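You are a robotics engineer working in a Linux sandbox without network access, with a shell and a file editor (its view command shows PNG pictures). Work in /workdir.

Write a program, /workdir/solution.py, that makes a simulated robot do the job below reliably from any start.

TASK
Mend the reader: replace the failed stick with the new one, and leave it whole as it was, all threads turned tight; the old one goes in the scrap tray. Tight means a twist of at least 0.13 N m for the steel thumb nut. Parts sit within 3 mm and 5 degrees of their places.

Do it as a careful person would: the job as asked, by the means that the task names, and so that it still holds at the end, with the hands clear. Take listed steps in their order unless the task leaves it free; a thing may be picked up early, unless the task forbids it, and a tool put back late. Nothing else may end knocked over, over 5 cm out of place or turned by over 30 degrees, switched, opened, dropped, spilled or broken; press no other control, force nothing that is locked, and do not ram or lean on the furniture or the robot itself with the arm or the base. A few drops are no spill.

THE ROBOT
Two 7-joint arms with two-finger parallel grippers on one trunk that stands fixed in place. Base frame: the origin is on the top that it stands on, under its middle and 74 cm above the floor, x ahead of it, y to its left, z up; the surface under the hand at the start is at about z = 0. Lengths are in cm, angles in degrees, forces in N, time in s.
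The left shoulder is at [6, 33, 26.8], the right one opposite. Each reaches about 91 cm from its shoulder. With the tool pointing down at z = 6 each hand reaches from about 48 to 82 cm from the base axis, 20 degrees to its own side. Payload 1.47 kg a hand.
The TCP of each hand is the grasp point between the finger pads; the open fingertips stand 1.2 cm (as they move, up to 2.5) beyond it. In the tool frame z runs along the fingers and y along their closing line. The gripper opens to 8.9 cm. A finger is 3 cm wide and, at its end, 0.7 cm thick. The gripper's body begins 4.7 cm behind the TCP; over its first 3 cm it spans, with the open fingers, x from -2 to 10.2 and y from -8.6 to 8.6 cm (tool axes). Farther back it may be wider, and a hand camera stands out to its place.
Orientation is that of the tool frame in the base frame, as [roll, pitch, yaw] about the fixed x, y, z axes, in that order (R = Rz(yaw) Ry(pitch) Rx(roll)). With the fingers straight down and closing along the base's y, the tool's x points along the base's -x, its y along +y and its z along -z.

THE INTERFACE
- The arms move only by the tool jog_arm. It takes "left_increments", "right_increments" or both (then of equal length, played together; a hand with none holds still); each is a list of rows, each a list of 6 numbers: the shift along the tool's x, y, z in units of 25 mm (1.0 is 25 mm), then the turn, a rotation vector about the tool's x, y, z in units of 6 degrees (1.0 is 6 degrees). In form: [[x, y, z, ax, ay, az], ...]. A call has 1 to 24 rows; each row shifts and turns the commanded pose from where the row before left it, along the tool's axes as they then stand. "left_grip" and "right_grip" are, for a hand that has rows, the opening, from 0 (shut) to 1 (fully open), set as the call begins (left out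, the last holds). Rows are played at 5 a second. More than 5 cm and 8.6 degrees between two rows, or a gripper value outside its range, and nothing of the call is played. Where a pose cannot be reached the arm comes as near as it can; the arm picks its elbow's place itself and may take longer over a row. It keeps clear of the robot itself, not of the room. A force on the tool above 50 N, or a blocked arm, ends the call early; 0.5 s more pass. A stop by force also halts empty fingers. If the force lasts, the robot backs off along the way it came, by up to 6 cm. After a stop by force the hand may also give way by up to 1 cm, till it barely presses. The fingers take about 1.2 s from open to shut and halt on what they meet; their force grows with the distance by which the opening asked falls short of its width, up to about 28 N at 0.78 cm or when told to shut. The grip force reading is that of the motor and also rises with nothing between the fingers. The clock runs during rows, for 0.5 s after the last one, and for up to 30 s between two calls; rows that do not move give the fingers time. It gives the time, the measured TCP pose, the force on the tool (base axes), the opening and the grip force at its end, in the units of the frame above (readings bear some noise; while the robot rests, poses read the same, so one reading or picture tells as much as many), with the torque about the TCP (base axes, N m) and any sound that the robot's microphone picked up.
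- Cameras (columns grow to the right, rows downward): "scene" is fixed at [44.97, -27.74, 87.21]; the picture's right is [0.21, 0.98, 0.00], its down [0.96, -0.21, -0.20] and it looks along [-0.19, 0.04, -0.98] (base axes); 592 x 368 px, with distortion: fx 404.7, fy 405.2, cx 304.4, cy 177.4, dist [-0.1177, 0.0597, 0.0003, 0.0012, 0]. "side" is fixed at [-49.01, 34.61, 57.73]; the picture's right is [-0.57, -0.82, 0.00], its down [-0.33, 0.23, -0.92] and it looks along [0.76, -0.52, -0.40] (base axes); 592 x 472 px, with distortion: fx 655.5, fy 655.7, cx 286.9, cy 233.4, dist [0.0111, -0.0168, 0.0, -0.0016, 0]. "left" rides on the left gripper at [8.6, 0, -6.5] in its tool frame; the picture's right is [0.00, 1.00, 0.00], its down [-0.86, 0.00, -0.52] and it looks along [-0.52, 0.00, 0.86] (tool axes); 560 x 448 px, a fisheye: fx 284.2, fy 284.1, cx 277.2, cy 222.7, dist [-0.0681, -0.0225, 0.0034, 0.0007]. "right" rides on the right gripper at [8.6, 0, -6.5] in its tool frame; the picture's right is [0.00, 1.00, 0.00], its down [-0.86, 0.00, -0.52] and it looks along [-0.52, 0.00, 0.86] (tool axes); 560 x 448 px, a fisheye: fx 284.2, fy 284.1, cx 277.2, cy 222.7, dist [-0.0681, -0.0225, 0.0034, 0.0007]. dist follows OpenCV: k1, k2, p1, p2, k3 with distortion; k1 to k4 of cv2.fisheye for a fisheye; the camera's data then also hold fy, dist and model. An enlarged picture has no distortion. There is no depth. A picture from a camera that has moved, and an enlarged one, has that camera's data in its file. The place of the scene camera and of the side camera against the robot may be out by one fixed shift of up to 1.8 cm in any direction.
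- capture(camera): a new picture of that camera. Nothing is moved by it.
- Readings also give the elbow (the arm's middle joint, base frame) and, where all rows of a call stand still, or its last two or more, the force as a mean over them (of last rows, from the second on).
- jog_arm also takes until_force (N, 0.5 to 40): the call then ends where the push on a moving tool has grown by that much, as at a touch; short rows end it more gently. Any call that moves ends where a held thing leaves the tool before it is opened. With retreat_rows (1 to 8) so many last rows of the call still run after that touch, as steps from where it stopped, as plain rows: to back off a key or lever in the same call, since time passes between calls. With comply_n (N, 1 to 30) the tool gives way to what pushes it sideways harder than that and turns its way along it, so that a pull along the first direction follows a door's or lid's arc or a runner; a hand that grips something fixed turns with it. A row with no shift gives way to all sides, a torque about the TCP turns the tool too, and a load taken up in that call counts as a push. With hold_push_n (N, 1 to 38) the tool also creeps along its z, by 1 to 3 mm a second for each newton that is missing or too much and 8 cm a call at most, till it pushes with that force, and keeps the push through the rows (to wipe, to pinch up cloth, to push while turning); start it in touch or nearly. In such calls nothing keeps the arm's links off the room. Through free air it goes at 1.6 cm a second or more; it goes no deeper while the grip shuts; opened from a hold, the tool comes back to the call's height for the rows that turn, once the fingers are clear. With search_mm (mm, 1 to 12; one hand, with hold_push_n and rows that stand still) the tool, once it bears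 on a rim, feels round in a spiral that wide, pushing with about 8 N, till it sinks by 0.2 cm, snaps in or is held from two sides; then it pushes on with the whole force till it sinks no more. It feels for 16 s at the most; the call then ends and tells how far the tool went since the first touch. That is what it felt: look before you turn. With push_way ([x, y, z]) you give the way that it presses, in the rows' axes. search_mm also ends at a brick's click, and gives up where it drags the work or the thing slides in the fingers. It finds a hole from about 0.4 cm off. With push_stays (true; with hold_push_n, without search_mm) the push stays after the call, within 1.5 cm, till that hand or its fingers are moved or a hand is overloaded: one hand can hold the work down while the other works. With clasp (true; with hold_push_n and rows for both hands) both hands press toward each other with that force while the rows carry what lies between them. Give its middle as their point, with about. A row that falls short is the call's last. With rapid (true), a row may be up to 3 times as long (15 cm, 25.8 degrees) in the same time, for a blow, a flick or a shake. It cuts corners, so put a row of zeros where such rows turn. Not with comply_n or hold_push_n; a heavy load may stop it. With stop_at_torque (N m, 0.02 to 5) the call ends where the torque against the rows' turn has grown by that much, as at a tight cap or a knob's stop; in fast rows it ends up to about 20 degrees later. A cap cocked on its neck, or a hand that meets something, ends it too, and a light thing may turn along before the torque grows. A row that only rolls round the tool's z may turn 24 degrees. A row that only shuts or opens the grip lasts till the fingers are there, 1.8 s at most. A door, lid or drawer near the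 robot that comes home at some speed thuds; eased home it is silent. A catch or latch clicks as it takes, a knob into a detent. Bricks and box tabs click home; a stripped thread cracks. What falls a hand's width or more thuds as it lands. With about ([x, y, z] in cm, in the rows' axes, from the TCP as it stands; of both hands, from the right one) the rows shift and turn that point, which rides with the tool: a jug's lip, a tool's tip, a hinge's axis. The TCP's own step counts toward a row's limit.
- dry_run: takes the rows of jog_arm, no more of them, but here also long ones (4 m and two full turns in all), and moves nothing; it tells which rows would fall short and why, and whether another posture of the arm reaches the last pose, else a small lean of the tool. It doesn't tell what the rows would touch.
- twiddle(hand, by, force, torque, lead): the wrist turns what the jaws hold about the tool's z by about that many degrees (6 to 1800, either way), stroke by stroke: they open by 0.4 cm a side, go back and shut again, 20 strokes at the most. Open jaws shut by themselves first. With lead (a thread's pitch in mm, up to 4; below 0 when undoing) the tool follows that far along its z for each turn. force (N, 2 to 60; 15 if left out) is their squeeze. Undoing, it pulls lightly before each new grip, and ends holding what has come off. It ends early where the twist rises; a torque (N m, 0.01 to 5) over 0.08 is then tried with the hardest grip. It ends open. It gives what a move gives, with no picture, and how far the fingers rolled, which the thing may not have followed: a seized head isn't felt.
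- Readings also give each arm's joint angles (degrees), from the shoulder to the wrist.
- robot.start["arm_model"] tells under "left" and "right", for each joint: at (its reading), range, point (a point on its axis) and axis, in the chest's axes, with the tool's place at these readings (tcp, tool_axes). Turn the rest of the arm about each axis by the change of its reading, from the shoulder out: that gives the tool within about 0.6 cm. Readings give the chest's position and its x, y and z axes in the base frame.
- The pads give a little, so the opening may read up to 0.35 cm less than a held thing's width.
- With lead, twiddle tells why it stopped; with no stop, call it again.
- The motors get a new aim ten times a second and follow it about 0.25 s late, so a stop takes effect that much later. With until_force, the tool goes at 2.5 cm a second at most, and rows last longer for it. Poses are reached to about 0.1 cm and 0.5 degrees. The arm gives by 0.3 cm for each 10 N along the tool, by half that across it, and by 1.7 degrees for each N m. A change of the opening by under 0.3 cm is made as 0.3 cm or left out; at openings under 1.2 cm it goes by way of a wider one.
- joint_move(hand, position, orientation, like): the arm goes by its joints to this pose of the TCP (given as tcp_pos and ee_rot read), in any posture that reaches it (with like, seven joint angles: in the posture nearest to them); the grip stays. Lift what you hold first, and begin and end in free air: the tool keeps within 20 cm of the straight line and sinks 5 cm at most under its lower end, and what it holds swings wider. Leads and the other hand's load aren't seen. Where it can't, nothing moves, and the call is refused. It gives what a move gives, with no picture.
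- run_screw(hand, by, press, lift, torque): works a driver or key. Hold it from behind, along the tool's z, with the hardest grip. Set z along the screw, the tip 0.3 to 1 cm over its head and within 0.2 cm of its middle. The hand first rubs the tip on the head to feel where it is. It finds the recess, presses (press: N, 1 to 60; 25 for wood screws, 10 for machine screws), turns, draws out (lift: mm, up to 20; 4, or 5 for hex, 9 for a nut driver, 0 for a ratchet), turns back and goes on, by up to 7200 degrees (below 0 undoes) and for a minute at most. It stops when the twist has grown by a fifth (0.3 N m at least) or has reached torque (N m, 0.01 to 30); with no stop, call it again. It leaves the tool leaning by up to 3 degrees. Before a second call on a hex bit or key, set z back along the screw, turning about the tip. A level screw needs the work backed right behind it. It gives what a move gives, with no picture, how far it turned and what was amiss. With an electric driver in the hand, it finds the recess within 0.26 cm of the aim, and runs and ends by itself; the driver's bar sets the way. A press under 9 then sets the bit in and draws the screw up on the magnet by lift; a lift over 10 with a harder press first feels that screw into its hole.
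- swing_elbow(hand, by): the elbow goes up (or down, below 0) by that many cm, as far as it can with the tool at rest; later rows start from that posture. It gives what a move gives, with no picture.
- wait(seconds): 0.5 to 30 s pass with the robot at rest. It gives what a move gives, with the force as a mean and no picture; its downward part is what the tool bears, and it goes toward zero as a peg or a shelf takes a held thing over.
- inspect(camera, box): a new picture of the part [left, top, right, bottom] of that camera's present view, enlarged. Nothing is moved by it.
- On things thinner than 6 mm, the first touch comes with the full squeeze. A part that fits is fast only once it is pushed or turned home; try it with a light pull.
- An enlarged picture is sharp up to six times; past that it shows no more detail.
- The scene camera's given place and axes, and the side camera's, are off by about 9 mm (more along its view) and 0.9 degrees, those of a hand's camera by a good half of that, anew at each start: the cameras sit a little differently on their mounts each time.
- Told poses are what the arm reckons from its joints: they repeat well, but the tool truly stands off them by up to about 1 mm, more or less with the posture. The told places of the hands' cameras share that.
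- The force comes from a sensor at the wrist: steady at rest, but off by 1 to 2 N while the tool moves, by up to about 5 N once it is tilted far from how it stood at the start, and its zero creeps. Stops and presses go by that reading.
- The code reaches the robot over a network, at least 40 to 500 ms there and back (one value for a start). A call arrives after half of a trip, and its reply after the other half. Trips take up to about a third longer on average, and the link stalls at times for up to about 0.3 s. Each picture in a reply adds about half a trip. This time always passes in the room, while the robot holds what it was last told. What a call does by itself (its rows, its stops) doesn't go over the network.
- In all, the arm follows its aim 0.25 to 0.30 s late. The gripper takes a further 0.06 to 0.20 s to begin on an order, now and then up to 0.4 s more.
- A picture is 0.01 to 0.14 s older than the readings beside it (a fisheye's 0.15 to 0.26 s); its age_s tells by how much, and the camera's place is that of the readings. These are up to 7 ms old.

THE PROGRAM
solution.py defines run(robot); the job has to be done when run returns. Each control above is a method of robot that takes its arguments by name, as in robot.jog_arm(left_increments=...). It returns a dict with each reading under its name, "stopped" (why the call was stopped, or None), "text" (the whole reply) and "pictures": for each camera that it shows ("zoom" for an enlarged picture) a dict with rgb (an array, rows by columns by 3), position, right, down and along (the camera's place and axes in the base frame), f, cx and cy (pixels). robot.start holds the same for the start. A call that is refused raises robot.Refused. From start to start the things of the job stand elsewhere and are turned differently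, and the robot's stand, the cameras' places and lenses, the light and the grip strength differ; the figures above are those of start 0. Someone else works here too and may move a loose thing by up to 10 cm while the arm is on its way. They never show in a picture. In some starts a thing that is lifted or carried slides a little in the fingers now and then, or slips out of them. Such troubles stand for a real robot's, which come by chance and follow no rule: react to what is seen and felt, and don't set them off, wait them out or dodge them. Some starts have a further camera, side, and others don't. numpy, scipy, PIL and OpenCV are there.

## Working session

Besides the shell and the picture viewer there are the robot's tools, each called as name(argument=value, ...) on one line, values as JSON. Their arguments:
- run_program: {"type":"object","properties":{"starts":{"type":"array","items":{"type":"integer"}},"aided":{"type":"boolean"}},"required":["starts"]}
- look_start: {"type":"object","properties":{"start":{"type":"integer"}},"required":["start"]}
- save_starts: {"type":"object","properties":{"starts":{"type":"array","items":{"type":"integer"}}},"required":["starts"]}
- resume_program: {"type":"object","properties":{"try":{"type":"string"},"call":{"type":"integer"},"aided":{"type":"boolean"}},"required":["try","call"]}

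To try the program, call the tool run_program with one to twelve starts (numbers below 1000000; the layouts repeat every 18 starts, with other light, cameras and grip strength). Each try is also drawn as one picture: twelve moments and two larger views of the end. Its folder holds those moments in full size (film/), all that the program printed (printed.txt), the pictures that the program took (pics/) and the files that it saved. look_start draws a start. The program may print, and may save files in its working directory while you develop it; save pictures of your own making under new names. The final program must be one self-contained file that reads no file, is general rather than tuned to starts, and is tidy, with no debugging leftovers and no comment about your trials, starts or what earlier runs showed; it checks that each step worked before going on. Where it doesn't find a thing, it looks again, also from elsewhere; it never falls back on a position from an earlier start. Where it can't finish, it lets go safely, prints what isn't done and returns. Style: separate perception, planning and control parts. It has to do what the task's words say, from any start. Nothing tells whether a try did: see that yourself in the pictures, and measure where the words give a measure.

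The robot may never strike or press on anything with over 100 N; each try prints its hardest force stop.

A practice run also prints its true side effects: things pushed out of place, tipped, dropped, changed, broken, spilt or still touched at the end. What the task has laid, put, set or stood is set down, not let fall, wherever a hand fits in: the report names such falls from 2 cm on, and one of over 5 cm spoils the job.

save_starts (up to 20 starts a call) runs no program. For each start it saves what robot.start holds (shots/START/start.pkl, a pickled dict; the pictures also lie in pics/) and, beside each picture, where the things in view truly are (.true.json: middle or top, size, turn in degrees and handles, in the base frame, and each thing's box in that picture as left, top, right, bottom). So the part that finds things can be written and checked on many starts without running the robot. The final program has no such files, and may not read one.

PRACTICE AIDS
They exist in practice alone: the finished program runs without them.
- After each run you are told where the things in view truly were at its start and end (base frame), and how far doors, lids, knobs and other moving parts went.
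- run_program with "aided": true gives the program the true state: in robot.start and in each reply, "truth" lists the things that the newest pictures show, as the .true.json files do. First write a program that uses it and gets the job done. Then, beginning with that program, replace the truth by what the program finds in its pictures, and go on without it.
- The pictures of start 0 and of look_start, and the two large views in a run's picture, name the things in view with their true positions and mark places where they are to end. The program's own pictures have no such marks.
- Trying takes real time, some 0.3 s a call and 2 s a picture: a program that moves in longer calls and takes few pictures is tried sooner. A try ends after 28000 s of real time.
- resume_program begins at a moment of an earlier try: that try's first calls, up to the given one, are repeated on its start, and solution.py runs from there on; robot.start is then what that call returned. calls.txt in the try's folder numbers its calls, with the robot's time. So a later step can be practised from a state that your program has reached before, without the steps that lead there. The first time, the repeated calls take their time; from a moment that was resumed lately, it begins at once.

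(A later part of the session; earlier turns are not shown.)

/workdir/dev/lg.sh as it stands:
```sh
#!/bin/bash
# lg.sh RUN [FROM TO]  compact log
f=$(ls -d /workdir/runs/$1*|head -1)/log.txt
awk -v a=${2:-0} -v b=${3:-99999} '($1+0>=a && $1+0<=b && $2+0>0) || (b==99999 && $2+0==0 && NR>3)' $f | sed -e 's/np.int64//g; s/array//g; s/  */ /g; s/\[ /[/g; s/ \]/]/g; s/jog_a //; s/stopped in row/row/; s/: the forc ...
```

```bash
cd /workdir && grep -n "STOP" runs/063_start243/log.txt | grep -i "above\|force on\|blocked" | cut -c1-330; dev/lg.sh 063_start243 484 530 | grep -v "ROUTE\|APPROACH" | cut -c1-220 | head -70
```

```text
284: 179  371.4   jog_a l 14 [ 0.02  0.    1.26  0.   -0.04 -0.06] force=3.5 -> [8.16, -12.0, 2.81] [180.0, 0.4, -52.2] F [0.1, 0.0, 0.3] T [-0.04, 0.01, 0.02] w 2.21   STOP stopped in row 7 (left hand): the force on the tool changed by as much as was asked; the commanded pose now li
429: 303  603.5   jog_a l 14 [ 0.01  0.01  1.29 -0.01  0.02  0.  ] force=3.5 -> [33.6, -25.48, 2.83] [180.0, 0.3, -171.8] F [-0.1, 0.1, 0.6] T [-0.01, -0.01, 0.01] w 2.21   STOP stopped in row 8 (left hand): the force on the tool changed by as much as was asked; the commanded pose now li
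482: 325  669.4   jog_a r 14 [ 0.    0.    1.3  -0.    0.02  0.06] force=3.5 -> [48.61, 13.64, 3.92] [-180.0, 0.2, -111.6] F [-0.2, -0.2, 0.4] T [0.05, -0.08, -0.02] w 4.81   STOP stopped in row 8 (right hand): the force on the tool changed by as much as was asked; the commanded pose now l
537: 348  729.3   jog_a l 15 [ 0.    0.01  1.3   0.03 -0.03  0.04] force=3.5 -> [24.59, 1.75, 2.63] [179.9, -0.1, -36.8] F [-0.4, 0.3, -1.3] T [-0.04, -0.08, 0.01] w 4.37   STOP stopped in row 10 (left hand): the force on the tool changed by as much as was asked; the commanded pose now l
611: 373  795.2   jog_a r 9 [ 0.66  0.01  0.88  0.06  0.03 -0.05] force=4 -> [24.02, -15.22, 5.1] [-179.7, 36.1, -52.0] F [-0.6, -0.5, 0.7] T [0.0, -0.1, -0.09] w 0.0   STOP stopped in row 8 (right hand): the force on the tool changed by as much as was asked; the commanded pose now l
730: 426  911.8   jog_a r 9 [ 0.39 -0.01  1.04  0.01  0.04  0.09] force=4 -> [28.74, -17.69, 4.05] [-179.9, 20.2, -52.3] F [-0.3, -0.1, 0.2] T [-0.02, -0.03, -0.02] w 0.0   STOP stopped in row 8 (right hand): the force on the tool changed by as much as was asked; the commanded pose now l
803: 469 1001.8   jog_a l 14 [-0.02 -0.    1.29 -0.04 -0.03  0.04] force=3.5 -> [25.13, -33.37, 3.29] [-179.9, -0.5, 90.2] F [-0.5, 1.1, 1.4] T [0.05, -0.05, 0.04] w 2.21   STOP stopped in row 9 (left hand): the force on the tool changed by as much as was asked; the commanded pose now li
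1558: 904 2411.0   joint r 1 [0. 0. 0. 0. 0. 0.] -> [-10.72, -7.07, 49.42] [-174.2, 34.5, 29.0] F [-1.0, -0.3, -0.4] T [0.01, -0.09, -0.02] w 0.0 q [114 -28 -13 106  30 104  83]  STOP stopped (right hand): the force on the tool passed its limit at 88 N (the readings are from after the stop); t
1560: 905 2412.3   joint r 1 [0. 0. 0. 0. 0. 0.] -> [-10.76, -6.97, 48.93] [-173.4, 32.2, 29.9] F [-1.1, -1.7, -0.4] T [0.06, -0.09, -0.01] w 0.0 q [114 -29 -11 107  28 102  82]  STOP stopped (right hand): the arm was blocked (arm near the robot's body); the commanded pose is now the measured 
1561: 906 2413.7   joint r 1 [0. 0. 0. 0. 0. 0.] -> [-14.12, -10.74, 47.34] [-171.0, 32.4, 43.4] F [-0.2, -0.5, -0.4] T [0.05, -0.02, -0.05] w 0.0 q [121 -32 -10 111  28 101  77]  STOP stopped (right hand): the arm was blocked (arm near the robot's body); the commanded pose is now the measured 
 484 1031.4 l 10 [-0.52 -0.01 -2.11 0.05 0.05 -0.01] force=9 -> [10.68, -22.56, 5.04] [-179.9, 13.9, 82.2] F [-0.1, 0.4, -0.9] T [-0.07, -0.02, 0.01] w 2.21 
 485 1033.7 l 6 [-2.5 0.01 -10.01 0 0 0] -> [10.68, -22.59, 15.4] [-179.9, 13.9, 82.2] F [0.1, 0.4, -0.7] T [-0.07, 0.0, 0.01] w 2.21 q [97 13 -13 118 11 36 159] 
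 485 1033.7 INJECT DROP new stick [10.59 -23.2 12.5]
 486 1035.1 l 1 [0 0 0 0 0 0] grip=3.8 -> [10.67, -22.58, 15.38] [-179.9, 13.9, 82.2] F [0.2, 0.3, -0.5] T [-0.07, 0.02, 0.0] w 3.8 HEARD thud 
 487 1036.2 l 1 [0 0 0 0 0 0] grip=3.8 -> [10.67, -22.58, 15.38] [-179.9, 13.9, 82.2] F [0.1, 0.4, -0.6] T [-0.07, 0.0, 0.01] w 3.8 
 488 1037.9 l 1 [0 0 0 0 0 0] grip=1.2 -> [10.67, -22.58, 15.37] [-179.9, 13.9, 82.2] F [0.0, 0.4, -0.4] T [-0.07, 0.0, 0.01] w 1.2 
 489 1039.3 wait ([0.0, 0.4, -0.5], [-0.08, 0.0, 0.01]) ([0.0, -0.2, 0.3], [0.01, 0.03, -0.01]) 
 490 1040.8 l 1 [0 0 0 0 0 0] grip=3.2 -> [10.67, -22.58, 15.37] [-179.9, 13.9, 82.2] F [0.1, 0.4, -0.5] T [-0.07, 0.0, 0.01] w 3.2 
 490 1040.8 FAIL in travel the new stick slipped out of the fingers
 490 1040.8 FAIL in move_part the new stick slipped out of the fingers
 490 1040.8 PRINT Trouble: the new stick slipped out of the fingers; looking for it.
 490 1040.8 CHOOSE_VISIT ('left', (18))
 491 1043.5 l 7 [4.31 2.2 -0.89 7.69 -4.13 -8.68] -> [13.33, -18.51, 14.98] [-169.9, 17.2, 91.1] F [0.2, 0.4, -0.2] T [-0.06, 0.03, 0.01] w 3.2 q [90 7 -12 127 27 34 148] 
 491 1043.5 TRAVEL True
 492 1043.5 SEARCH_FALLEN new stick [10.58 -23.19] 7 [([10.2, -21.3, 1.1], 90)]
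 493 1043.5 FALLEN new stick 1 0.63 [10.52 -21.54 0.94] yaw 3.2 lean 171.1 ERR [0.04 -0.32 -0.55] yaw -15.8 tilt 90
 495 1043.5 FALLEN new stick 1 0.64 [10.54 -21.72 0.71] yaw 3.1 lean 169.6 ERR [0.05 -0.5 -0.78] yaw -15.9 tilt 90
 496 1043.5 FALLEN new stick 1 0.63 [10.52 -21.55 0.93] yaw 3.3 lean 171.1 ERR [0.04 -0.32 -0.56] yaw -15.7 tilt 90
 496 1043.5 CHOOSE_VISIT ('left', (7))
 497 1072.1 l 11 [-5.65 -3.17 -17.84 -0.05 0.08 0.3] -> [13.38, -18.51, 34.0] [-169.9, 17.1, 91.1] F [-0.1, 0.4, -0.1] T [-0.05, -0.01, 0.02] w 3.2 q [88 -4 -10 108 14 62 161] 
 498 1078.0 joint l 1 [0 0 0 0 0 0] -> [12.09, -14.62, 34.04] [180.0, 0.3, -170.5] F [-0.1, 0.5, -0.1] T [-0.07, -0.02, 0.01] w 3.2 q [84 0 -1 98 0 82 -88] 
 499 1081.8 l 14 [-2.08 -0.89 22.79 15.25 13.02 -1.74] -> [12.61, -18.12, 11.24] [-164.7, -13.0, -170.5] F [0.1, 0.1, -0.5] T [-0.04, 0.02, 0.01] w 3.2 q [78 10 2 130 28 27 -112] 
 499 1081.8 TRAVEL True cpu 1.0
 500 1081.8 FALLEN new stick 2 0.04 [10.55 -22. 0.33] yaw 4.0 lean 167.3 ERR [0.08 -0.81 -1.16] yaw -15.0 tilt 90
 500 1081.8 FALLEN new stick 2 0.02 [10.47 -20.65 1.37] yaw 4.2 lean 2.1 ERR [-0.01 0.64 0.67] yaw -14.8 tilt 90
 500 1081.8 FALLEN new stick 2 0.00 [6.97 -27.06 -2.19] yaw -40.9 lean 35.8 ERR [-3.65 -5.64 -3.08] yaw -59.9 tilt 90
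 500 1081.8 CHOOSE_VISIT ('left', (8))
 501 1095.5 l 24 [6.91 -7.89 -28.89 -3.73 -11.29 -50.02] -> [12.55, -18.17, 42.0] [-178.6, -9.4, -118.4] F [0.0, 0.1, -0.1] T [-0.01, -0.01, 0.01] w 3.2 q [74 3 7 84 4 85 -38] 
 502 1101.2 l 24 [-0.16 -1.14 3.21 -12.85 6.51 -79.02] -> [12.6, -18.14, 38.69] [160.1, -2.9, -38.3] F [0.0, -0.1, -0.3] T [-0.01, 0.0, 0.01] w 3.2 
 503 1103.9 l 9 [-1.45 -9.23 25.66 0 0 0] -> [12.53, -18.14, 11.29] [160.2, -2.9, -38.3] F [0.1, 0.3, -0.4] T [-0.06, 0.01, 0.01] w 3.2 q [77 10 3 130 28 27 18] 
 503 1103.9 TRAVEL True
 504 1103.9 FALLEN new stick 2 0.05 [10.51 -20.6 2.18] yaw -176.1 lean 177.9 ERR [0.59 0.7 0.68] yaw -15.1 tilt 90
 504 1103.9 FALLEN new stick 2 0.00 [10.47 -20.65 1.37] yaw 3.2 lean 2.3 ERR [0 0.65 0.67] yaw -15.8 tilt 90
 504 1103.9 FALLEN new stick 2 0.00 [9.55 -24.87 1.92] yaw -44.1 lean 50.2 ERR [-1.09 -3.57 1.04] yaw -63.1 tilt 90
 504 1103.9 CHOOSE_VISIT ('left', (8))
 505 1115.3 l 9 [0.04 -0.06 0.01 0.12 0.14 22.06] -> [12.53, -18.18, 11.29] [162.8, -9.9, -59.5] F [0.3, 0.4, -0.5] T [-0.07, 0.05, 0.01] w 3.2 
 505 1115.3 TRAVEL True
 506 1115.3 FALLEN new stick 2 0.06 [9.92 -20.72 2.09] yaw -177.4 lean 176.8 ERR [-0.01 0.58 0.58] yaw -16.4 tilt 90
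 506 1115.3 FALLEN new stick 2 0.00 [9.89 -20.51 0.87] yaw -175.6 lean 17.1 ERR [-0.02 0.7 0.15] yaw -14.6 tilt 90
 506 1115.3 FALLEN new stick 2 0.00 [10.78 -23.62 4.51] yaw -14.7 lean 37.8 ERR [0.12 -2.31 3.57] yaw -33.7 tilt 90
 506 1115.3 CHOOSE_VISIT ('left', (7))
 507 1128.8 l 24 [5.18 9.01 -28.92 8.72 -4.48 83.97] -> [12.57, -17.97, 41.89] [-171.8, -12.3, -145.9] F [0.1, 0.4, -0.3] T [-0.06, 0.0, 0.01] w 3.2 q [69 -2 10 91 8 78 -67] 
 508 1132.6 l 15 [-6.93 7.95 28.86 1.81 5.58 23.6] -> [12.69, -17.96, 11.15] [-164.6, -13.0, -170.8] F [0.0, 0.2, -0.3] T [-0.04, -0.01, 0.01] w 3.2 q [77 10 3 130 28 27 -113] 
 508 1132.6 TRAVEL True
 509 1132.6 FALLEN new stick 2 0.07 [10.54 -21.98 0.36] yaw 4.0 lean 167.4 ERR [0.07 -0.79 -1.13] yaw -15.0 tilt 90
 509 1132.6 FALLEN new stick 2 0.00 [10.55 -22.19 -1.38] yaw 3.7 lean 11.1 ERR [0.08 -0.99 -2.09] yaw -15.3 tilt 90
 509 1132.6 FALLEN new stick 2 0.00 [10.55 -22.19 -1.39] yaw 3.8 lean 11.2 ERR [0.08 -0.99 -2.09] yaw -15.2 tilt 90
 509 1132.6 CHOOSE_VISIT ('left', (8))
 510 1144.5 l 24 [6.89 -7.94 -28.93 -3.74 -11.32 -49.94] -> [12.71, -17.89, 42.03] [-178.1, -9.3, -118.6] F [0.0, -0.1, -0.2] T [0.02, -0.02, 0.02] w 3.2 q [73 2 8 85 4 84 -38] 
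 511 1150.2 l 24 [-0.18 -1.09 3.22 -12.89 6.49 -79.2] -> [12.72, -17.89, 38.66] [160.2, -3.0, -38.7] F [0.4, 0.0, 0.0] T [0.01, 0.05, 0.0] w 3.2 
 512 1152.9 l 9 [-1.45 -9.23 25.66 0 0 0] -> [12.75, -17.87, 11.25] [160.2, -3.0, -38.7] F [0.2, 0.6, -0.3] T [-0.09, 0.03, 0.02] w 3.2 q [76 10 4 130 28 27 17] 
 512 1152.9 TRAVEL True
 513 1152.9 FALLEN new stick 2 0.07 [11.4 -20.57 2.15] yaw 4.0 lean 178.0 ERR [0.92 0.7 0.65] yaw -15.0 tilt 90
 513 1152.9 FALLEN new stick 2 0.00 [10.58 -22.79 -2.17] yaw 4.4 lean 4.1 ERR [0.1 -1.54 -2.87] yaw -14.6 tilt 90
 513 1152.9 FALLEN new stick 2 0.00 [10.53 -21.85 -0.96] yaw 3.8 lean 8.3 ERR [0.06 -0.62 -1.67] yaw -15.2 tilt 90
 513 1152.9 CHOOSE_VISIT ('left', (8))
 514 1162.5 l 9 [-0.02 0.1 0.04 0.09 0.1 21.83] -> [12.6, -17.94, 11.24] [162.7, -10.2, -59.5] F [0.2, 0.3, -0.4] T [-0.04, 0.03, -0.01] w 3.2 
 514 1162.5 TRAVEL True
 515 1162.5 FALLEN new stick 2 0.05 [10.47 -20.62 2.16] yaw 4.4 lean 177.9 ERR [0 0.64 0.66] yaw -14.6 tilt 90
 515 1162.5 FALLEN new stick 2 0.00 [10.56 -22.31 -1.58] yaw 4.3 lean 6.8 ERR [0.08 -1.08 -2.28] yaw -14.7 tilt 90
 515 1162.5 FALLEN new stick 2 0.00 [10.56 -22.31 -1.58] yaw 4.3 lean 6.9 ERR [0.08 -1.08 -2.28] yaw -14.7 tilt 90
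 515 1162.5 CHOOSE_VISIT ('left', (7))
 516 1174.8 l 24 [5.44 8.99 -28.88 8.45 -4.6 83.97] -> [12.61, -17.89, 41.97] [-172.1, -12.5, -145.5] F [0.1, -0.1, -0.7] T [-0.02, 0.0, 0.01] w 3.2 q [68 -2 11 91 9 78 -67] 
 517 1178.8 l 15 [-6.9 7.91 28.87 1.82 5.51 23.59] -> [12.61, -17.89, 11.23] [-164.6, -13.1, -170.7] F [0.3, 0.1, -0.4] T [-0.02, 0.04, 0.0] w 3.2 q [74 10 6 131 27 26 -112] 
 517 1178.8 TRAVEL True
 518 1178.8 FALLEN new stick 2 0.09 [10.55 -21.97 0.37] yaw 4.0 lean 167.5 ERR [0.07 -0.77 -1.12] yaw -15.0 tilt 90
 518 1178.8 FALLEN new stick 2 0.00 [10.55 -22.19 -1.38] yaw 3.9 lean 11.2 ERR [0.08 -0.98 -2.09] yaw -15.1 tilt 90
 518 1178.8 FALLEN new stick 2 0.00 [10.55 -22.18 -1.38] yaw 3.8 lean 11.2 ERR [0.08 -0.98 -2.08] yaw -15.2 tilt 90
 518 1178.8 CHOOSE_VISIT ('left', (8))
 519 1190.9 l 24 [6.94 -7.92 -28.89 -3.64 -11.33 -49.88] -> [12.6, -17.96, 42.03] [-178.4, -9.2, -118.1] F [0.5, 0.1, -0.6] T [-0.04, 0.05, -0.01] w 3.2 q [70 2 10 85 4 84 -37] 
```

```bash
cd /workdir && dev/lg.sh 063_start229 544 606 | grep -v "APPROACH" | awk '!/ROUTE/ || ($1>=568 && $1<=577)' | cut -c1-240 | head -120
```

```text
 544 1028.2 l 1 [0 0 0 0 0 0] grip=3.07 -> [22.34, -14.37, 8.33] [-179.8, 0.1, 33.8] F [0.6, 0.0, 0.1] T [-0.02, 0.06, 0.03] w 3.08 
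 545 1029.0 l 1 [0 0 0 0 0 0] grip=3.07 -> [22.34, -14.37, 8.33] [-179.8, 0.1, 33.8] F [0.5, -0.1, 0.2] T [-0.01, 0.06, 0.03] w 3.08 
 546 1030.5 l 1 [0 0 0 0 0 0] grip=0.47 -> [22.34, -14.37, 8.33] [-179.8, 0.1, 33.8] F [0.3, -0.2, 0.2] T [0.0, 0.01, 0.03] w 0.53 
 547 1031.7 wait ([0.5, -0.1, 0.3], [-0.01, 0.04, 0.03]) ([-0.7, -0.1, 1.0], [0.0, -0.1, 0.01]) 
 548 1033.0 l 1 [0 0 0 0 0 0] grip=2.6 -> [22.34, -14.37, 8.33] [-179.8, 0.1, 33.8] F [0.6, 0.0, 0.2] T [-0.03, 0.07, 0.03] w 2.65 
 548 1033.0 FAIL in travel the plug slipped out of the fingers
 548 1033.0 FAIL in move_part the plug slipped out of the fingers
 548 1033.0 PRINT Trouble: the plug slipped out of the fingers; looking for it.
 549 1034.6 l 5 [-0.01 -0.02 -4.67 0 0 0] -> [22.31, -14.34, 13.02] [-179.8, 0.1, 33.8] F [0.4, -0.3, 0.3] T [-0.01, 0.04, 0.03] w 2.65 
 549 1034.6 CHOOSE_VISIT ('left', (1))
 550 1037.2 l 7 [0.29 0.01 -2.99 -0.21 0.08 -11.2] -> [22.56, -14.26, 15.97] [179.9, -0.2, 45.0] F [0.6, 0.0, 0.1] T [-0.04, 0.06, 0.02] w 2.65 
 550 1037.2 TRAVEL True
 551 1037.2 SEARCH_FALLEN plug [22.58 -14.2] 11 [([21.4, -10.2, 1.1], 180)]
 552 1037.2 FALLEN plug 1 0.72 [21.5 -10.19 0.34] yaw 0.5 lean 0.4 ERR [0.1 0.01 -0.54] yaw 20.5 tilt 180
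 552 1037.2 FALLEN plug 1 0.72 [21.5 -10.19 0.34] yaw -7.2 lean 0.4 ERR [0.1 0 -0.54] yaw 12.8 tilt 180
 552 1037.2 FALLEN plug 1 0.96 [21.5 -10.2 1.46] yaw -169.0 lean 179.7 ERR [0.1 0 0.14] yaw 31.0 tilt 180
 557 1037.2 CHOOSE_VISIT ('left', (2))
 558 1059.1 l 24 [-1.21 -1.56 2.44 -0.35 -0.15 140.56] -> [21.87, -11.75, 13.55] [-180.0, -0.3, -95.5] F [0.5, -0.1, 0.0] T [-0.02, 0.04, 0.03] w 2.65 q [71 8 0 124 0 48 -25] 
 559 1063.2 l 17 [-0.69 1.3 1.54 -0.02 -0.11 89.44] -> [21.46, -10.21, 12.01] [-180.0, 0.2, 175.1] F [0.5, -0.1, -0.2] T [-0.02, 0.05, 0.03] w 2.65 
 559 1063.2 TRAVEL True
 560 1063.2 FALLEN plug 2 0.40 [21.52 -10.19 1.52] yaw -166.6 lean 179.6 ERR [0.12 0.01 0.2] yaw 33.4 tilt 180
 560 1063.2 FALLEN plug 2 0.24 [21.44 -10.22 0.1] yaw 4.7 lean 3.1 ERR [0.03 -0.01 -0.78] yaw 24.7 tilt 180
 560 1063.2 FALLEN plug 2 0.25 [21.45 -10.22 0.1] yaw -9.5 lean 3.2 ERR [0.04 -0.01 -0.78] yaw 10.5 tilt 180
 560 1063.2 FALLEN plug 2 0.43 [21.13 -9.7 0.91] yaw -87.0 lean 117.8 ERR [-0.15 0.35 -0.29] yaw -67.0 tilt 180
 560 1063.2 CHOOSE_VISIT ('left', (2))
 561 1071.3 l 23 [-0.02 -0.03 0 -0.22 0.07 -99.96] -> [21.49, -10.2, 12.05] [179.9, 0.3, -85.3] F [0.6, -0.3, 0.4] T [0.01, 0.05, 0.03] w 2.65 
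 561 1071.3 TRAVEL True
 562 1071.3 FALLEN plug 2 0.97 [21.39 -10.25 1.33] yaw -169.4 lean 179.6 ERR [-0.01 -0.05 0.01] yaw 30.6 tilt 180
 562 1071.3 FALLEN plug 2 0.44 [21.39 -10.22 0.15] yaw 0.0 lean 0.6 ERR [-0.01 -0.02 -0.73] yaw 20.0 tilt 180
 562 1071.3 FALLEN plug 2 0.44 [21.39 -10.22 0.15] yaw -18.3 lean 0.6 ERR [-0.01 -0.03 -0.73] yaw 1.7 tilt 180
 562 1071.3 FALLEN plug 2 0.34 [21.19 -9.69 0.74] yaw -101.1 lean 117.3 ERR [-0.11 0.34 -0.46] yaw -81.1 tilt 180
 562 1071.3 FIND_FALLEN plug cpu 21.0
 562 1071.3 CHOOSE_VISIT ('right', (11)) cpu 7.6
 563 1087.7 l 14 [-0.06 0.03 -21.98 0.03 0.09 0.21] -> [21.44, -10.21, 34.03] [-180.0, 0.1, -85.3] F [0.7, -0.2, -0.4] T [0.0, 0.08, 0.03] w 2.65 q [64 -4 6 103 0 81 -15] 
 564 1094.8 joint l 1 [0 0 0 0 0 0] -> [-35.6, 56.99, 33.99] [-179.8, 0.0, 150.1] F [0.3, 0.2, 0.2] T [-0.06, 0.02, 0.03] w 2.65 q [-135 0 -15 98 0 82 0] 
 565 1097.0 l 7 [3.99 0.02 0 -0.06 0 0.03] -> [-39.0, 58.96, 33.97] [-179.8, 0.0, 150.0] F [1.0, 0.2, -0.1] T [-0.06, 0.12, 0.03] w 2.65 
 565 1097.0 TRAVEL True cpu 1.0
 566 1098.4 r 1 [0 0 0 0 0 0] grip=2.6 -> [-39.03, -59.0, 33.99] [179.9, 0.0, -150.1] F [-0.8, -0.1, 0.9] T [0.01, -0.1, 0.0] w 2.6 
 567 1101.4 r 7 [-4. -0.01 0 0.05 0 0.05] -> [-35.57, -56.98, 33.99] [179.9, 0.0, -150.1] F [-0.7, -0.1, 0.8] T [0.02, -0.07, 0.0] w 2.6 
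 568 1107.6 joint r 1 [0 0 0 0 0 0] -> [22.13, -7.62, 34.02] [-179.9, 0.0, -2.2] F [-0.9, -0.2, 1.0] T [0.04, -0.11, 0.0] w 2.6 q [67 -35 -7 130 -4 85 64] 
 568 1107.6 ROUTE ('right', ([20.54, -10.2 , 7.62]), 'top 34.0 cost 1.9')
 569 1111.2 r 14 [-10.2 2.54 23.66 -0.49 45.19 0.16] -> [20.54, -10.24, 7.64] [179.5, -45.2, -2.3] F [-1.3, -1.7, 1.5] T [0.17, 0.08, 0.18] w 2.6 q [42 -26 48 172 -49 36 132] 
 569 1111.2 TRAVEL True cpu 1.1
 570 1111.2 FALLEN plug 3 0.95 [21.39 -10.24 1.29] yaw -140.1 lean 179.2 ERR [-0.01 -0.04 -0.03] yaw 59.9 tilt 180
 570 1111.2 LOCATE True
 571 1114.9 r 7 [-1.49 0.63 1.54 30.86 0.24 -29.3] force=6 -> [20.77, -10.84, 5.52] [-178.9, -45.6, 39.2] F [-2.2, -2.2, 1.1] T [0.15, -0.07, 0.03] w 2.6 
 572 1117.8 r 8 [-1.72 -0.01 1.69 -0.06 -0.02 -0.04] force=5 -> [20.68, -10.87, 3.34] [-178.9, -45.5, 39.2] F [-2.3, -2.5, 1.2] T [0.18, -0.09, 0.03] w 2.6 
 572 1117.8 COME_DOWN False
 573 1118.6 r 1 [0 0 0 0 0 0] grip=2.6 -> [20.69, -10.88, 3.34] [-178.9, -45.5, 39.2] F [-2.2, -2.4, 1.5] T [0.14, -0.04, 0.04] w 2.6 
 574 1119.7 r 5 [3.21 -0.06 -3.15 0 0 0] -> [20.68, -10.86, 4.55] [-178.9, -45.5, 39.1] F [-2.0, -2.3, 1.5] T [0.12, -0.03, 0.04] w 2.6 q [49 -22 17 179 -147 23 172] 
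 574 1119.7 FAIL in move_part the right arm falls short
 574 1119.7 PRINT Trouble: the right arm falls short; trying another way.
 574 1119.7 CHOOSE_VISIT ('left', (4)) cpu 2.4
 574 1119.7 ROUTE ('right', ([-39.03, -58.99, 34.]), 'top 34.0 cost 122.1')
 574 1119.7 ROUTE ('right', ([22.58, -7.99, 34.]), 'top 34.0 cost 22.9')
 574 1119.7 ROUTE ('right', ([20.68, -10.86, 34.]), 'top 34.0 cost 12.2')
 574 1119.7 ROUTE ('right', ([22.58, -7.99, 34.]), 'top 34.0 cost 34.6')
 574 1119.7 ROUTE ('right', ([22.58, -7.99, 34.]), 'top 34.0 cost 99.3')
 574 1119.7 ROUTE ('right', ([22.58, -7.99, 34.]), 'top 34.0 cost 97.8')
 574 1119.7 ROUTE ('right', ([22.58, -7.99, 34.]), 'top 34.0 cost 99.2')
 575 1124.5 r 14 [21.01 -0.4 -20.64 0 0 0] -> [20.68, -10.85, 4.55] [-178.9, -45.5, 39.2] F [-2.2, -2.1, 0.8] T [0.15, -0.1, 0.02] w 2.6 q [49 -22 17 179 -147 23 172] 
 575 1124.5 ROUTE ('right', ([22.58, -7.99, 34.]), 'top 34.0 cost 22.9')
 575 1124.5 ROUTE ('right', ([20.68, -10.85, 34.]), 'top 34.0 cost 19.4')
 575 1124.5 ROUTE ('right', ([22.58, -7.99, 34.]), 'top 34.0 cost 35.1')
 575 1124.5 ROUTE ('right', ([22.58, -7.99, 34.]), 'top 34.0 cost 99.3')
 575 1124.5 ROUTE ('right', ([22.58, -7.99, 34.]), 'top 34.0 cost 97.8')
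 575 1124.5 ROUTE ('right', ([22.58, -7.99, 34.]), 'top 34.0 cost 99.2')
 576 1126.0 r 14 [21.01 -0.4 -20.64 0 0 0] -> [20.68, -10.85, 4.55] [-178.9, -45.5, 39.2] F [-2.0, -2.4, 1.2] T [0.16, -0.06, 0.05] w 2.6 q [49 -22 17 179 -147 23 172] 
 576 1126.0 ROUTE ('right', ([22.58, -7.99, 34.]), 'top 34.0 cost 22.9')
 576 1126.0 ROUTE ('right', ([20.68, -10.85, 34.]), 'top 34.0 cost 29.4')
 576 1126.0 ROUTE ('right', ([22.58, -7.99, 34.]), 'top 34.0 cost 35.1')
 576 1126.0 ROUTE ('right', ([22.58, -7.99, 34.]), 'top 34.0 cost 99.3')
 576 1126.0 ROUTE ('right', ([22.58, -7.99, 34.]), 'top 34.0 cost 97.8')
 576 1126.0 ROUTE ('right', ([22.58, -7.99, 34.]), 'top 34.0 cost 99.2')
 577 1127.6 r 14 [16.1 -1.26 -23.99 -1.04 -45.5 0.44] -> [20.68, -10.85, 4.55] [-178.9, -45.5, 39.2] F [-2.0, -2.5, 1.3] T [0.17, -0.04, 0.06] w 2.6 q [49 -22 17 179 -147 23 172] 
 577 1127.6 ROUTE ('right', ([22.58, -7.99, 34.]), 'top 34.0 cost 32.9')
 577 1127.6 ROUTE ('right', ([20.68, -10.85, 34.]), 'top 34.0 cost 29.4')
 577 1127.6 ROUTE ('right', ([22.58, -7.99, 34.]), 'top 34.0 cost 35.1')
 577 1127.6 ROUTE ('right', ([22.58, -7.99, 34.]), 'top 34.0 cost 99.3')
 577 1127.6 ROUTE ('right', ([22.58, -7.99, 34.]), 'top 34.0 cost 97.8')
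 577 1127.6 ROUTE ('right', ([22.58, -7.99, 34.]), 'top 34.0 cost 99.2')
 578 1129.1 r 14 [21.01 -0.4 -20.64 0 0 0] -> [20.68, -10.85, 4.55] [-178.9, -45.5, 39.2] F [-2.1, -2.4, 1.2] T [0.16, -0.05, 0.04] w 2.6 q [49 -22 17 179 -147 23 172] 
 579 1130.0 r 24 [27.37 42.97 -2.84 -45.37 -17.43 61.3] -> [20.68, -10.85, 4.55] [-178.9, -45.5, 39.2] F [-2.2, -2.4, 1.2] T [0.16, -0.08, 0.03] w 2.6 q [49 -22 17 179 -147 23 172] 
 580 1131.7 r 14 [16.1 -1.26 -23.99 -1.04 -45.5 0.44] -> [20.68, -10.85, 4.55] [-178.9, -45.5, 39.2] F [-2.4, -2.4, 1.0] T [0.17, -0.1, 0.01] w 2.6 q [49 -22 17 179 -147 23 172] 
 581 1133.2 r 20 [19. -0.09 -22.25 15.91 -45.83 -39.99] -> [20.68, -10.85, 4.55] [-178.9, -45.5, 39.2] F [-2.3, -2.5, 1.0] T [0.18, -0.09, 0.04] w 2.6 q [49 -22 17 179 -147 23 172] 
 582 1134.7 r 20 [19. -0.09 -22.25 15.91 -45.83 -39.99] -> [20.68, -10.85, 4.55] [-178.9, -45.5, 39.2] F [-2.2, -2.5, 1.2] T [0.17, -0.07, 0.05] w 2.6 q [49 -22 17 179 -147 23 172] 
 583 1136.2 r 14 [21.01 -0.4 -20.64 0 0 0] -> [20.68, -10.85, 4.55] [-178.9, -45.5, 39.2] F [-2.2, -2.5, 1.2] T [0.17, -0.08, 0.04] w 2.6 q [49 -22 17 179 -147 23 172] 
 584 1137.2 r 24 [27.37 42.97 -2.84 -45.37 -17.43 61.3] -> [20.68, -10.85, 4.55] [-178.9, -45.5, 39.2] F [-2.1, -2.6, 1.3] T [0.18, -0.06, 0.05] w 2.6 q [49 -22 17 179 -147 23 172] 
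 585 1138.9 r 14 [16.1 -1.26 -23.99 -1.04 -45.5 0.44] -> [20.68, -10.85, 4.55] [-178.9, -45.5, 39.2] F [-2.1, -2.4, 1.0] T [0.18, -0.07, 0.04] w 2.6 q [49 -22 17 179 -147 23 172] 
 586 1140.4 r 14 [21.01 -0.4 -20.64 0 0 0] -> [20.68, -10.85, 4.55] [-178.9, -45.5, 39.2] F [-2.3, -2.6, 1.2] T [0.18, -0.07, 0.05] w 2.6 q [49 -22 17 179 -147 23 172] 
 587 1141.9 r 20 [19. -0.09 -22.25 15.91 -45.83 -39.99] -> [20.68, -10.85, 4.55] [-178.9, -45.5, 39.2] F [-1.9, -2.3, 1.2] T [0.15, -0.04, 0.04] w 2.6 q [49 -22 17 179 -147 23 172] 
 588 1143.4 r 20 [19. -0.09 -22.25 15.91 -45.83 -39.99] -> [20.68, -10.85, 4.55] [-178.9, -45.5, 39.2] F [-2.1, -2.5, 0.9] T [0.2, -0.09, 0.05] w 2.6 q [49 -22 17 179 -147 23 172] 
 589 1144.4 r 24 [27.37 42.97 -2.84 -45.37 -17.43 61.3] -> [20.68, -10.85, 4.55] [-178.9, -45.5, 39.2] F [-2.3, -2.3, 1.2] T [0.16, -0.08, 0.02] w 2.6 q [49 -22 17 179 -147 23 172] 
 589 1144.4 TRAVEL BLOCKED cpu 8.9
 589 1144.4 FAIL in drag the right arm finds no way back
 589 1144.4 PRINT Trouble: the right arm finds no way back; beginning the step again.
 590 1145.4 r 2 [0 0 0 0 0 0] -> [20.68, -10.85, 4.55] [-178.9, -45.5, 39.2] F [-2.4, -2.4, 1.0] T [0.19, -0.1, 0.02] w 2.6 
 591 1146.3 r 17 [0 0 -8. 0 0 0] force=8 -> [20.68, -10.85, 4.55] [-178.9, -45.5, 39.2] F [-2.2, -2.7, 1.2] T [0.19, -0.07, 0.05] w 2.6 q [49 -22 17 179 -147 23 172] 
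 591 1146.3 ===== 12 push the plug in
 591 1146.3 CHOOSE_VISIT ('right', (16)) cpu 7.4
 592 1156.1 r 1 [0 0 0 0 0 0] grip=2.6 -> [20.68, -10.85, 4.55] [-178.9, -45.5, 39.2] F [-2.2, -2.5, 1.0] T [0.19, -0.08, 0.04] w 2.6 
 593 1157.8 r 14 [21.01 -0.4 -20.64 0 0 0] -> [20.68, -10.85, 4.55] [-178.9, -45.5, 39.2] F [-2.2, -2.5, 1.0] T [0.19, -0.09, 0.04] w 2.6 q [49 -22 17 179 -147 23 172] 
 594 1159.2 r 14 [16.1 -1.26 -23.99 -1.04 -45.5 0.44] -> [20.68, -10.85, 4.55] [-178.9, -45.5, 39.2] F [-2.1, -2.3, 1.1] T [0.16, -0.07, 0.04] w 2.6 q [49 -22 17 179 -147 23 172] 
 595 1160.8 r 14 [21.01 -0.4 -20.64 0 0 0] -> [20.68, -10.85, 4.55] [-178.9, -45.5, 39.2] F [-2.0, -2.2, 1.1] T [0.15, -0.07, 0.03] w 2.6 q [49 -22 17 179 -147 23 172] 
 596 1162.3 r 20 [19. -0.09 -22.25 15.91 -45.83 -39.99] -> [20.68, -10.85, 4.55] [-178.9, -45.5, 39.2] F [-2.4, -2.1, 1.3] T [0.13, -0.08, -0.01] w 2.6 q [49 -22 17 179 -147 23 172] 
 597 1163.2 r 17 [3.42 -0.11 -2.01 -1.95 -74.92 13.06] -> [20.68, -10.85, 4.55] [-178.9, -45.5, 39.2] F [-2.3, -2.3, 1.3] T [0.15, -0.07, 0.03] w 2.6 q [49 -22 17 179 -147 23 172] 
 598 1165.0 r 14 [16.1 -1.26 -23.99 -1.04 -45.5 0.44] -> [20.68, -10.85, 4.55] [-178.9, -45.5, 39.2] F [-2.3, -2.3, 1.1] T [0.16, -0.09, 0.02] w 2.6 q [49 -22 17 179 -147 23 172] 
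 599 1166.5 r 14 [21.01 -0.4 -20.64 0 0 0] -> [20.68, -10.85, 4.55] [-178.9, -45.5, 39.2] F [-2.4, -2.5, 1.0] T [0.19, -0.11, 0.04] w 2.6 q [49 -22 17 179 -147 23 172] 
 600 1168.0 r 20 [19. -0.09 -22.25 15.91 -45.83 -39.99] -> [20.68, -10.85, 4.55] [-178.9, -45.5, 39.2] F [-2.1, -2.5, 1.4] T [0.16, -0.04, 0.05] w 2.6 q [49 -22 17 179 -147 23 172] 
 601 1169.5 r 14 [16.1 -1.26 -23.99 -1.04 -45.5 0.44] -> [20.68, -10.85, 4.55] [-178.9, -45.5, 39.2] F [-2.1, -2.1, 1.1] T [0.14, -0.06, 0.02] w 2.6 q [49 -22 17 179 -147 23 172] 
 602 1170.5 r 17 [3.42 -0.11 -2.01 -1.95 -74.92 13.06] -> [20.68, -10.85, 4.55] [-178.9, -45.5, 39.2] F [-2.2, -2.4, 1.4] T [0.15, -0.05, 0.03] w 2.6 q [49 -22 17 179 -147 23 172] 
 603 1172.2 r 14 [21.01 -0.4 -20.64 0 0 0] -> [20.68, -10.85, 4.55] [-178.9, -45.5, 39.2] F [-2.2, -2.3, 1.2] T [0.15, -0.07, 0.03] w 2.6 q [49 -22 17 179 -147 23 172] 
 604 1173.7 r 24 [29.6 -1.5 -19.54 -1.04 -45.5 0.44] -> [20.68, -10.85, 4.55] [-178.9, -45.5, 39.2] F [-1.9, -2.2, 1.4] T [0.13, -0.02, 0.04] w 2.6 q [49 -22 17 179 -147 23 172] 
 605 1175.3 r 24 [29.67 -0.29 -24.87 15.91 -45.83 -39.99] -> [20.68, -10.85, 4.55] [-178.9, -45.5, 39.2] F [-2.4, -2.3, 1.2] T [0.14, -0.09, 0.01] w 2.6 q [49 -22 17 179 -147 23 172] 
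 606 1176.8 r 14 [21.01 -0.4 -20.64 0 0 0] -> [20.68, -10.85, 4.55] [-178.9, -45.5, 39.2] F [-2.2, -2.3, 1.4] T [0.14, -0.06, 0.02] w 2.6 q [49 -22 17 179 -147 23 172] 
```

```bash
cd /workdir && dev/lg.sh 063_start243 899 908 | cut -c1-250 | grep -v "ROUTE"; echo; for s in 234 228 227 236 225; do echo "== $s"; grep -B7 "had to be put down" runs/063_start$s/log.txt >/dev/null; dev/lg.sh 063_start$s | grep "REFIT.* on \(left\|right\) False" | cut -c1-200; done; grep -n "MAST" src/30_arms.py src/10_parts.py src/00_head.py | head -4
```

```text
 899 2401.7 REFUSED joint_move it found no way there; nothing moved
 900 2401.7 REFUSED joint_move it found no way there; nothing moved
 901 2405.3 r 11 [-1.21 -19. 0 0.18 0.13 -18.52] -> [-3.89, 5.53, 34.04] [179.8, 0.1, 114.7] F [-0.6, -0.5, 0.2] T [0.06, -0.08, -0.04] w 0.0 q [101 -16 3 115 1 81 -11] 
 902 2405.3 REFUSED joint_move it found no way there; nothing moved
 903 2407.2 r 14 [1.1 -20.96 16.42 -16.43 -11.51 -19.92] -> [-3.89, 5.53, 34.04] [179.8, 0.1, 114.7] F [-0.6, -0.5, 0.3] T [0.06, -0.08, -0.04] w 0.0 q [101 -16 3 115 1 81 -11] 
 903 2407.2 APPROACH (([139., -21., -5., 119., -2., 82., 1.]), '0.0')
 904 2411.0 joint r 1 [0 0 0 0 0 0] -> [-10.72, -7.07, 49.42] [-174.2, 34.5, 29.0] F [-1.0, -0.3, -0.4] T [0.01, -0.09, -0.02] w 0.0 q [114 -28 -13 106 30 104 83] STOP stopped (right hand): the force on the tool passed its limit a
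 904 2411.0 APPROACH (([94., -36., 21., 128., 12., 86., 81.]), '22.3')
 905 2412.3 joint r 1 [0 0 0 0 0 0] -> [-10.76, -6.97, 48.93] [-173.4, 32.2, 29.9] F [-1.1, -1.7, -0.4] T [0.06, -0.09, -0.01] w 0.0 q [114 -29 -11 107 28 102 82] STOP stopped (right hand): the arm was blocked (arm near the robot'
 906 2413.7 joint r 1 [0 0 0 0 0 0] -> [-14.12, -10.74, 47.34] [-171.0, 32.4, 43.4] F [-0.2, -0.5, -0.4] T [0.05, -0.02, -0.05] w 0.0 q [121 -32 -10 111 28 101 77] STOP stopped (right hand): the arm was blocked (arm near the robot
 907 2415.7 r 23 [8.03 -3.97 12.13 -33.48 26.01 -87.34] -> [-14.63, -10.08, 46.06] [-171.7, 28.8, 52.8] F [-0.8, -0.5, 0.1] T [0.05, -0.1, -0.01] w 0.0 q [123 -27 -10 108 25 104 68] 
 908 2418.3 joint r 1 [0 0 0 0 0 0] -> [-19.2, -5.54, 34.04] [179.8, 0.1, 133.5] F [-0.5, -0.4, 0.5] T [0.04, -0.05, -0.04] w 0.0 q [134 -20 -1 119 0 82 0] 

== 234
 637 1448.5 REFIT new stick on right False rating 0.31 moved [-0.03 0.03 -0.02 -0.17 6.84 0.17] ERR [-0.06 -0.03 -0.12] yaw -0.5 tilt 90
 826 1913.3 REFIT hood on right False rating 0.00 moved [0.66 -0.02 0.06 0 21.47 0.05] ERR [-0.76 0.75 -0.07] yaw -0.2 tilt 0
== 228
 588 1099.9 REFIT hood on left False rating 0.00 moved [0.37 0 0.46 -0.01 21.23 0.01] ERR [-0.44 0.63 0.41] yaw 0.3 tilt 0
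== 227
 633 1327.5 REFIT plug on right False rating 0.42 moved [0.01 -0.01 0.01 0.01 0.66 0] ERR [-0.05 0.02 0.08] yaw 29.8 tilt 0
 678 1421.0 REFIT plug on right False rating 0.29 moved [-0.03 -0.01 -0.02 0.01 0.66 0] ERR [-0.05 0.02 0.05] yaw 38.6 tilt 0
== 236
 379 654.6 REFIT plug on right False rating 0.09 moved [0.14 0.02 0.02 -0.02 -8.59 0] ERR [-0.02 -0.12 0.11] yaw 0.2 tilt 9
== 225
 625 1305.5 REFIT new stick on left False rating 0.01 moved [0.23 -0.01 0.15 0.07 8.22 -0.05] ERR [-0.16 -0.88 -0.23] yaw 0.0 tilt 3
src/30_arms.py:15:MAST = np.array([(0, 0, 4, 5.5), (4.5, 0, 9.3, 3.5), (-7, 0, 9.3, 4.5)]
```

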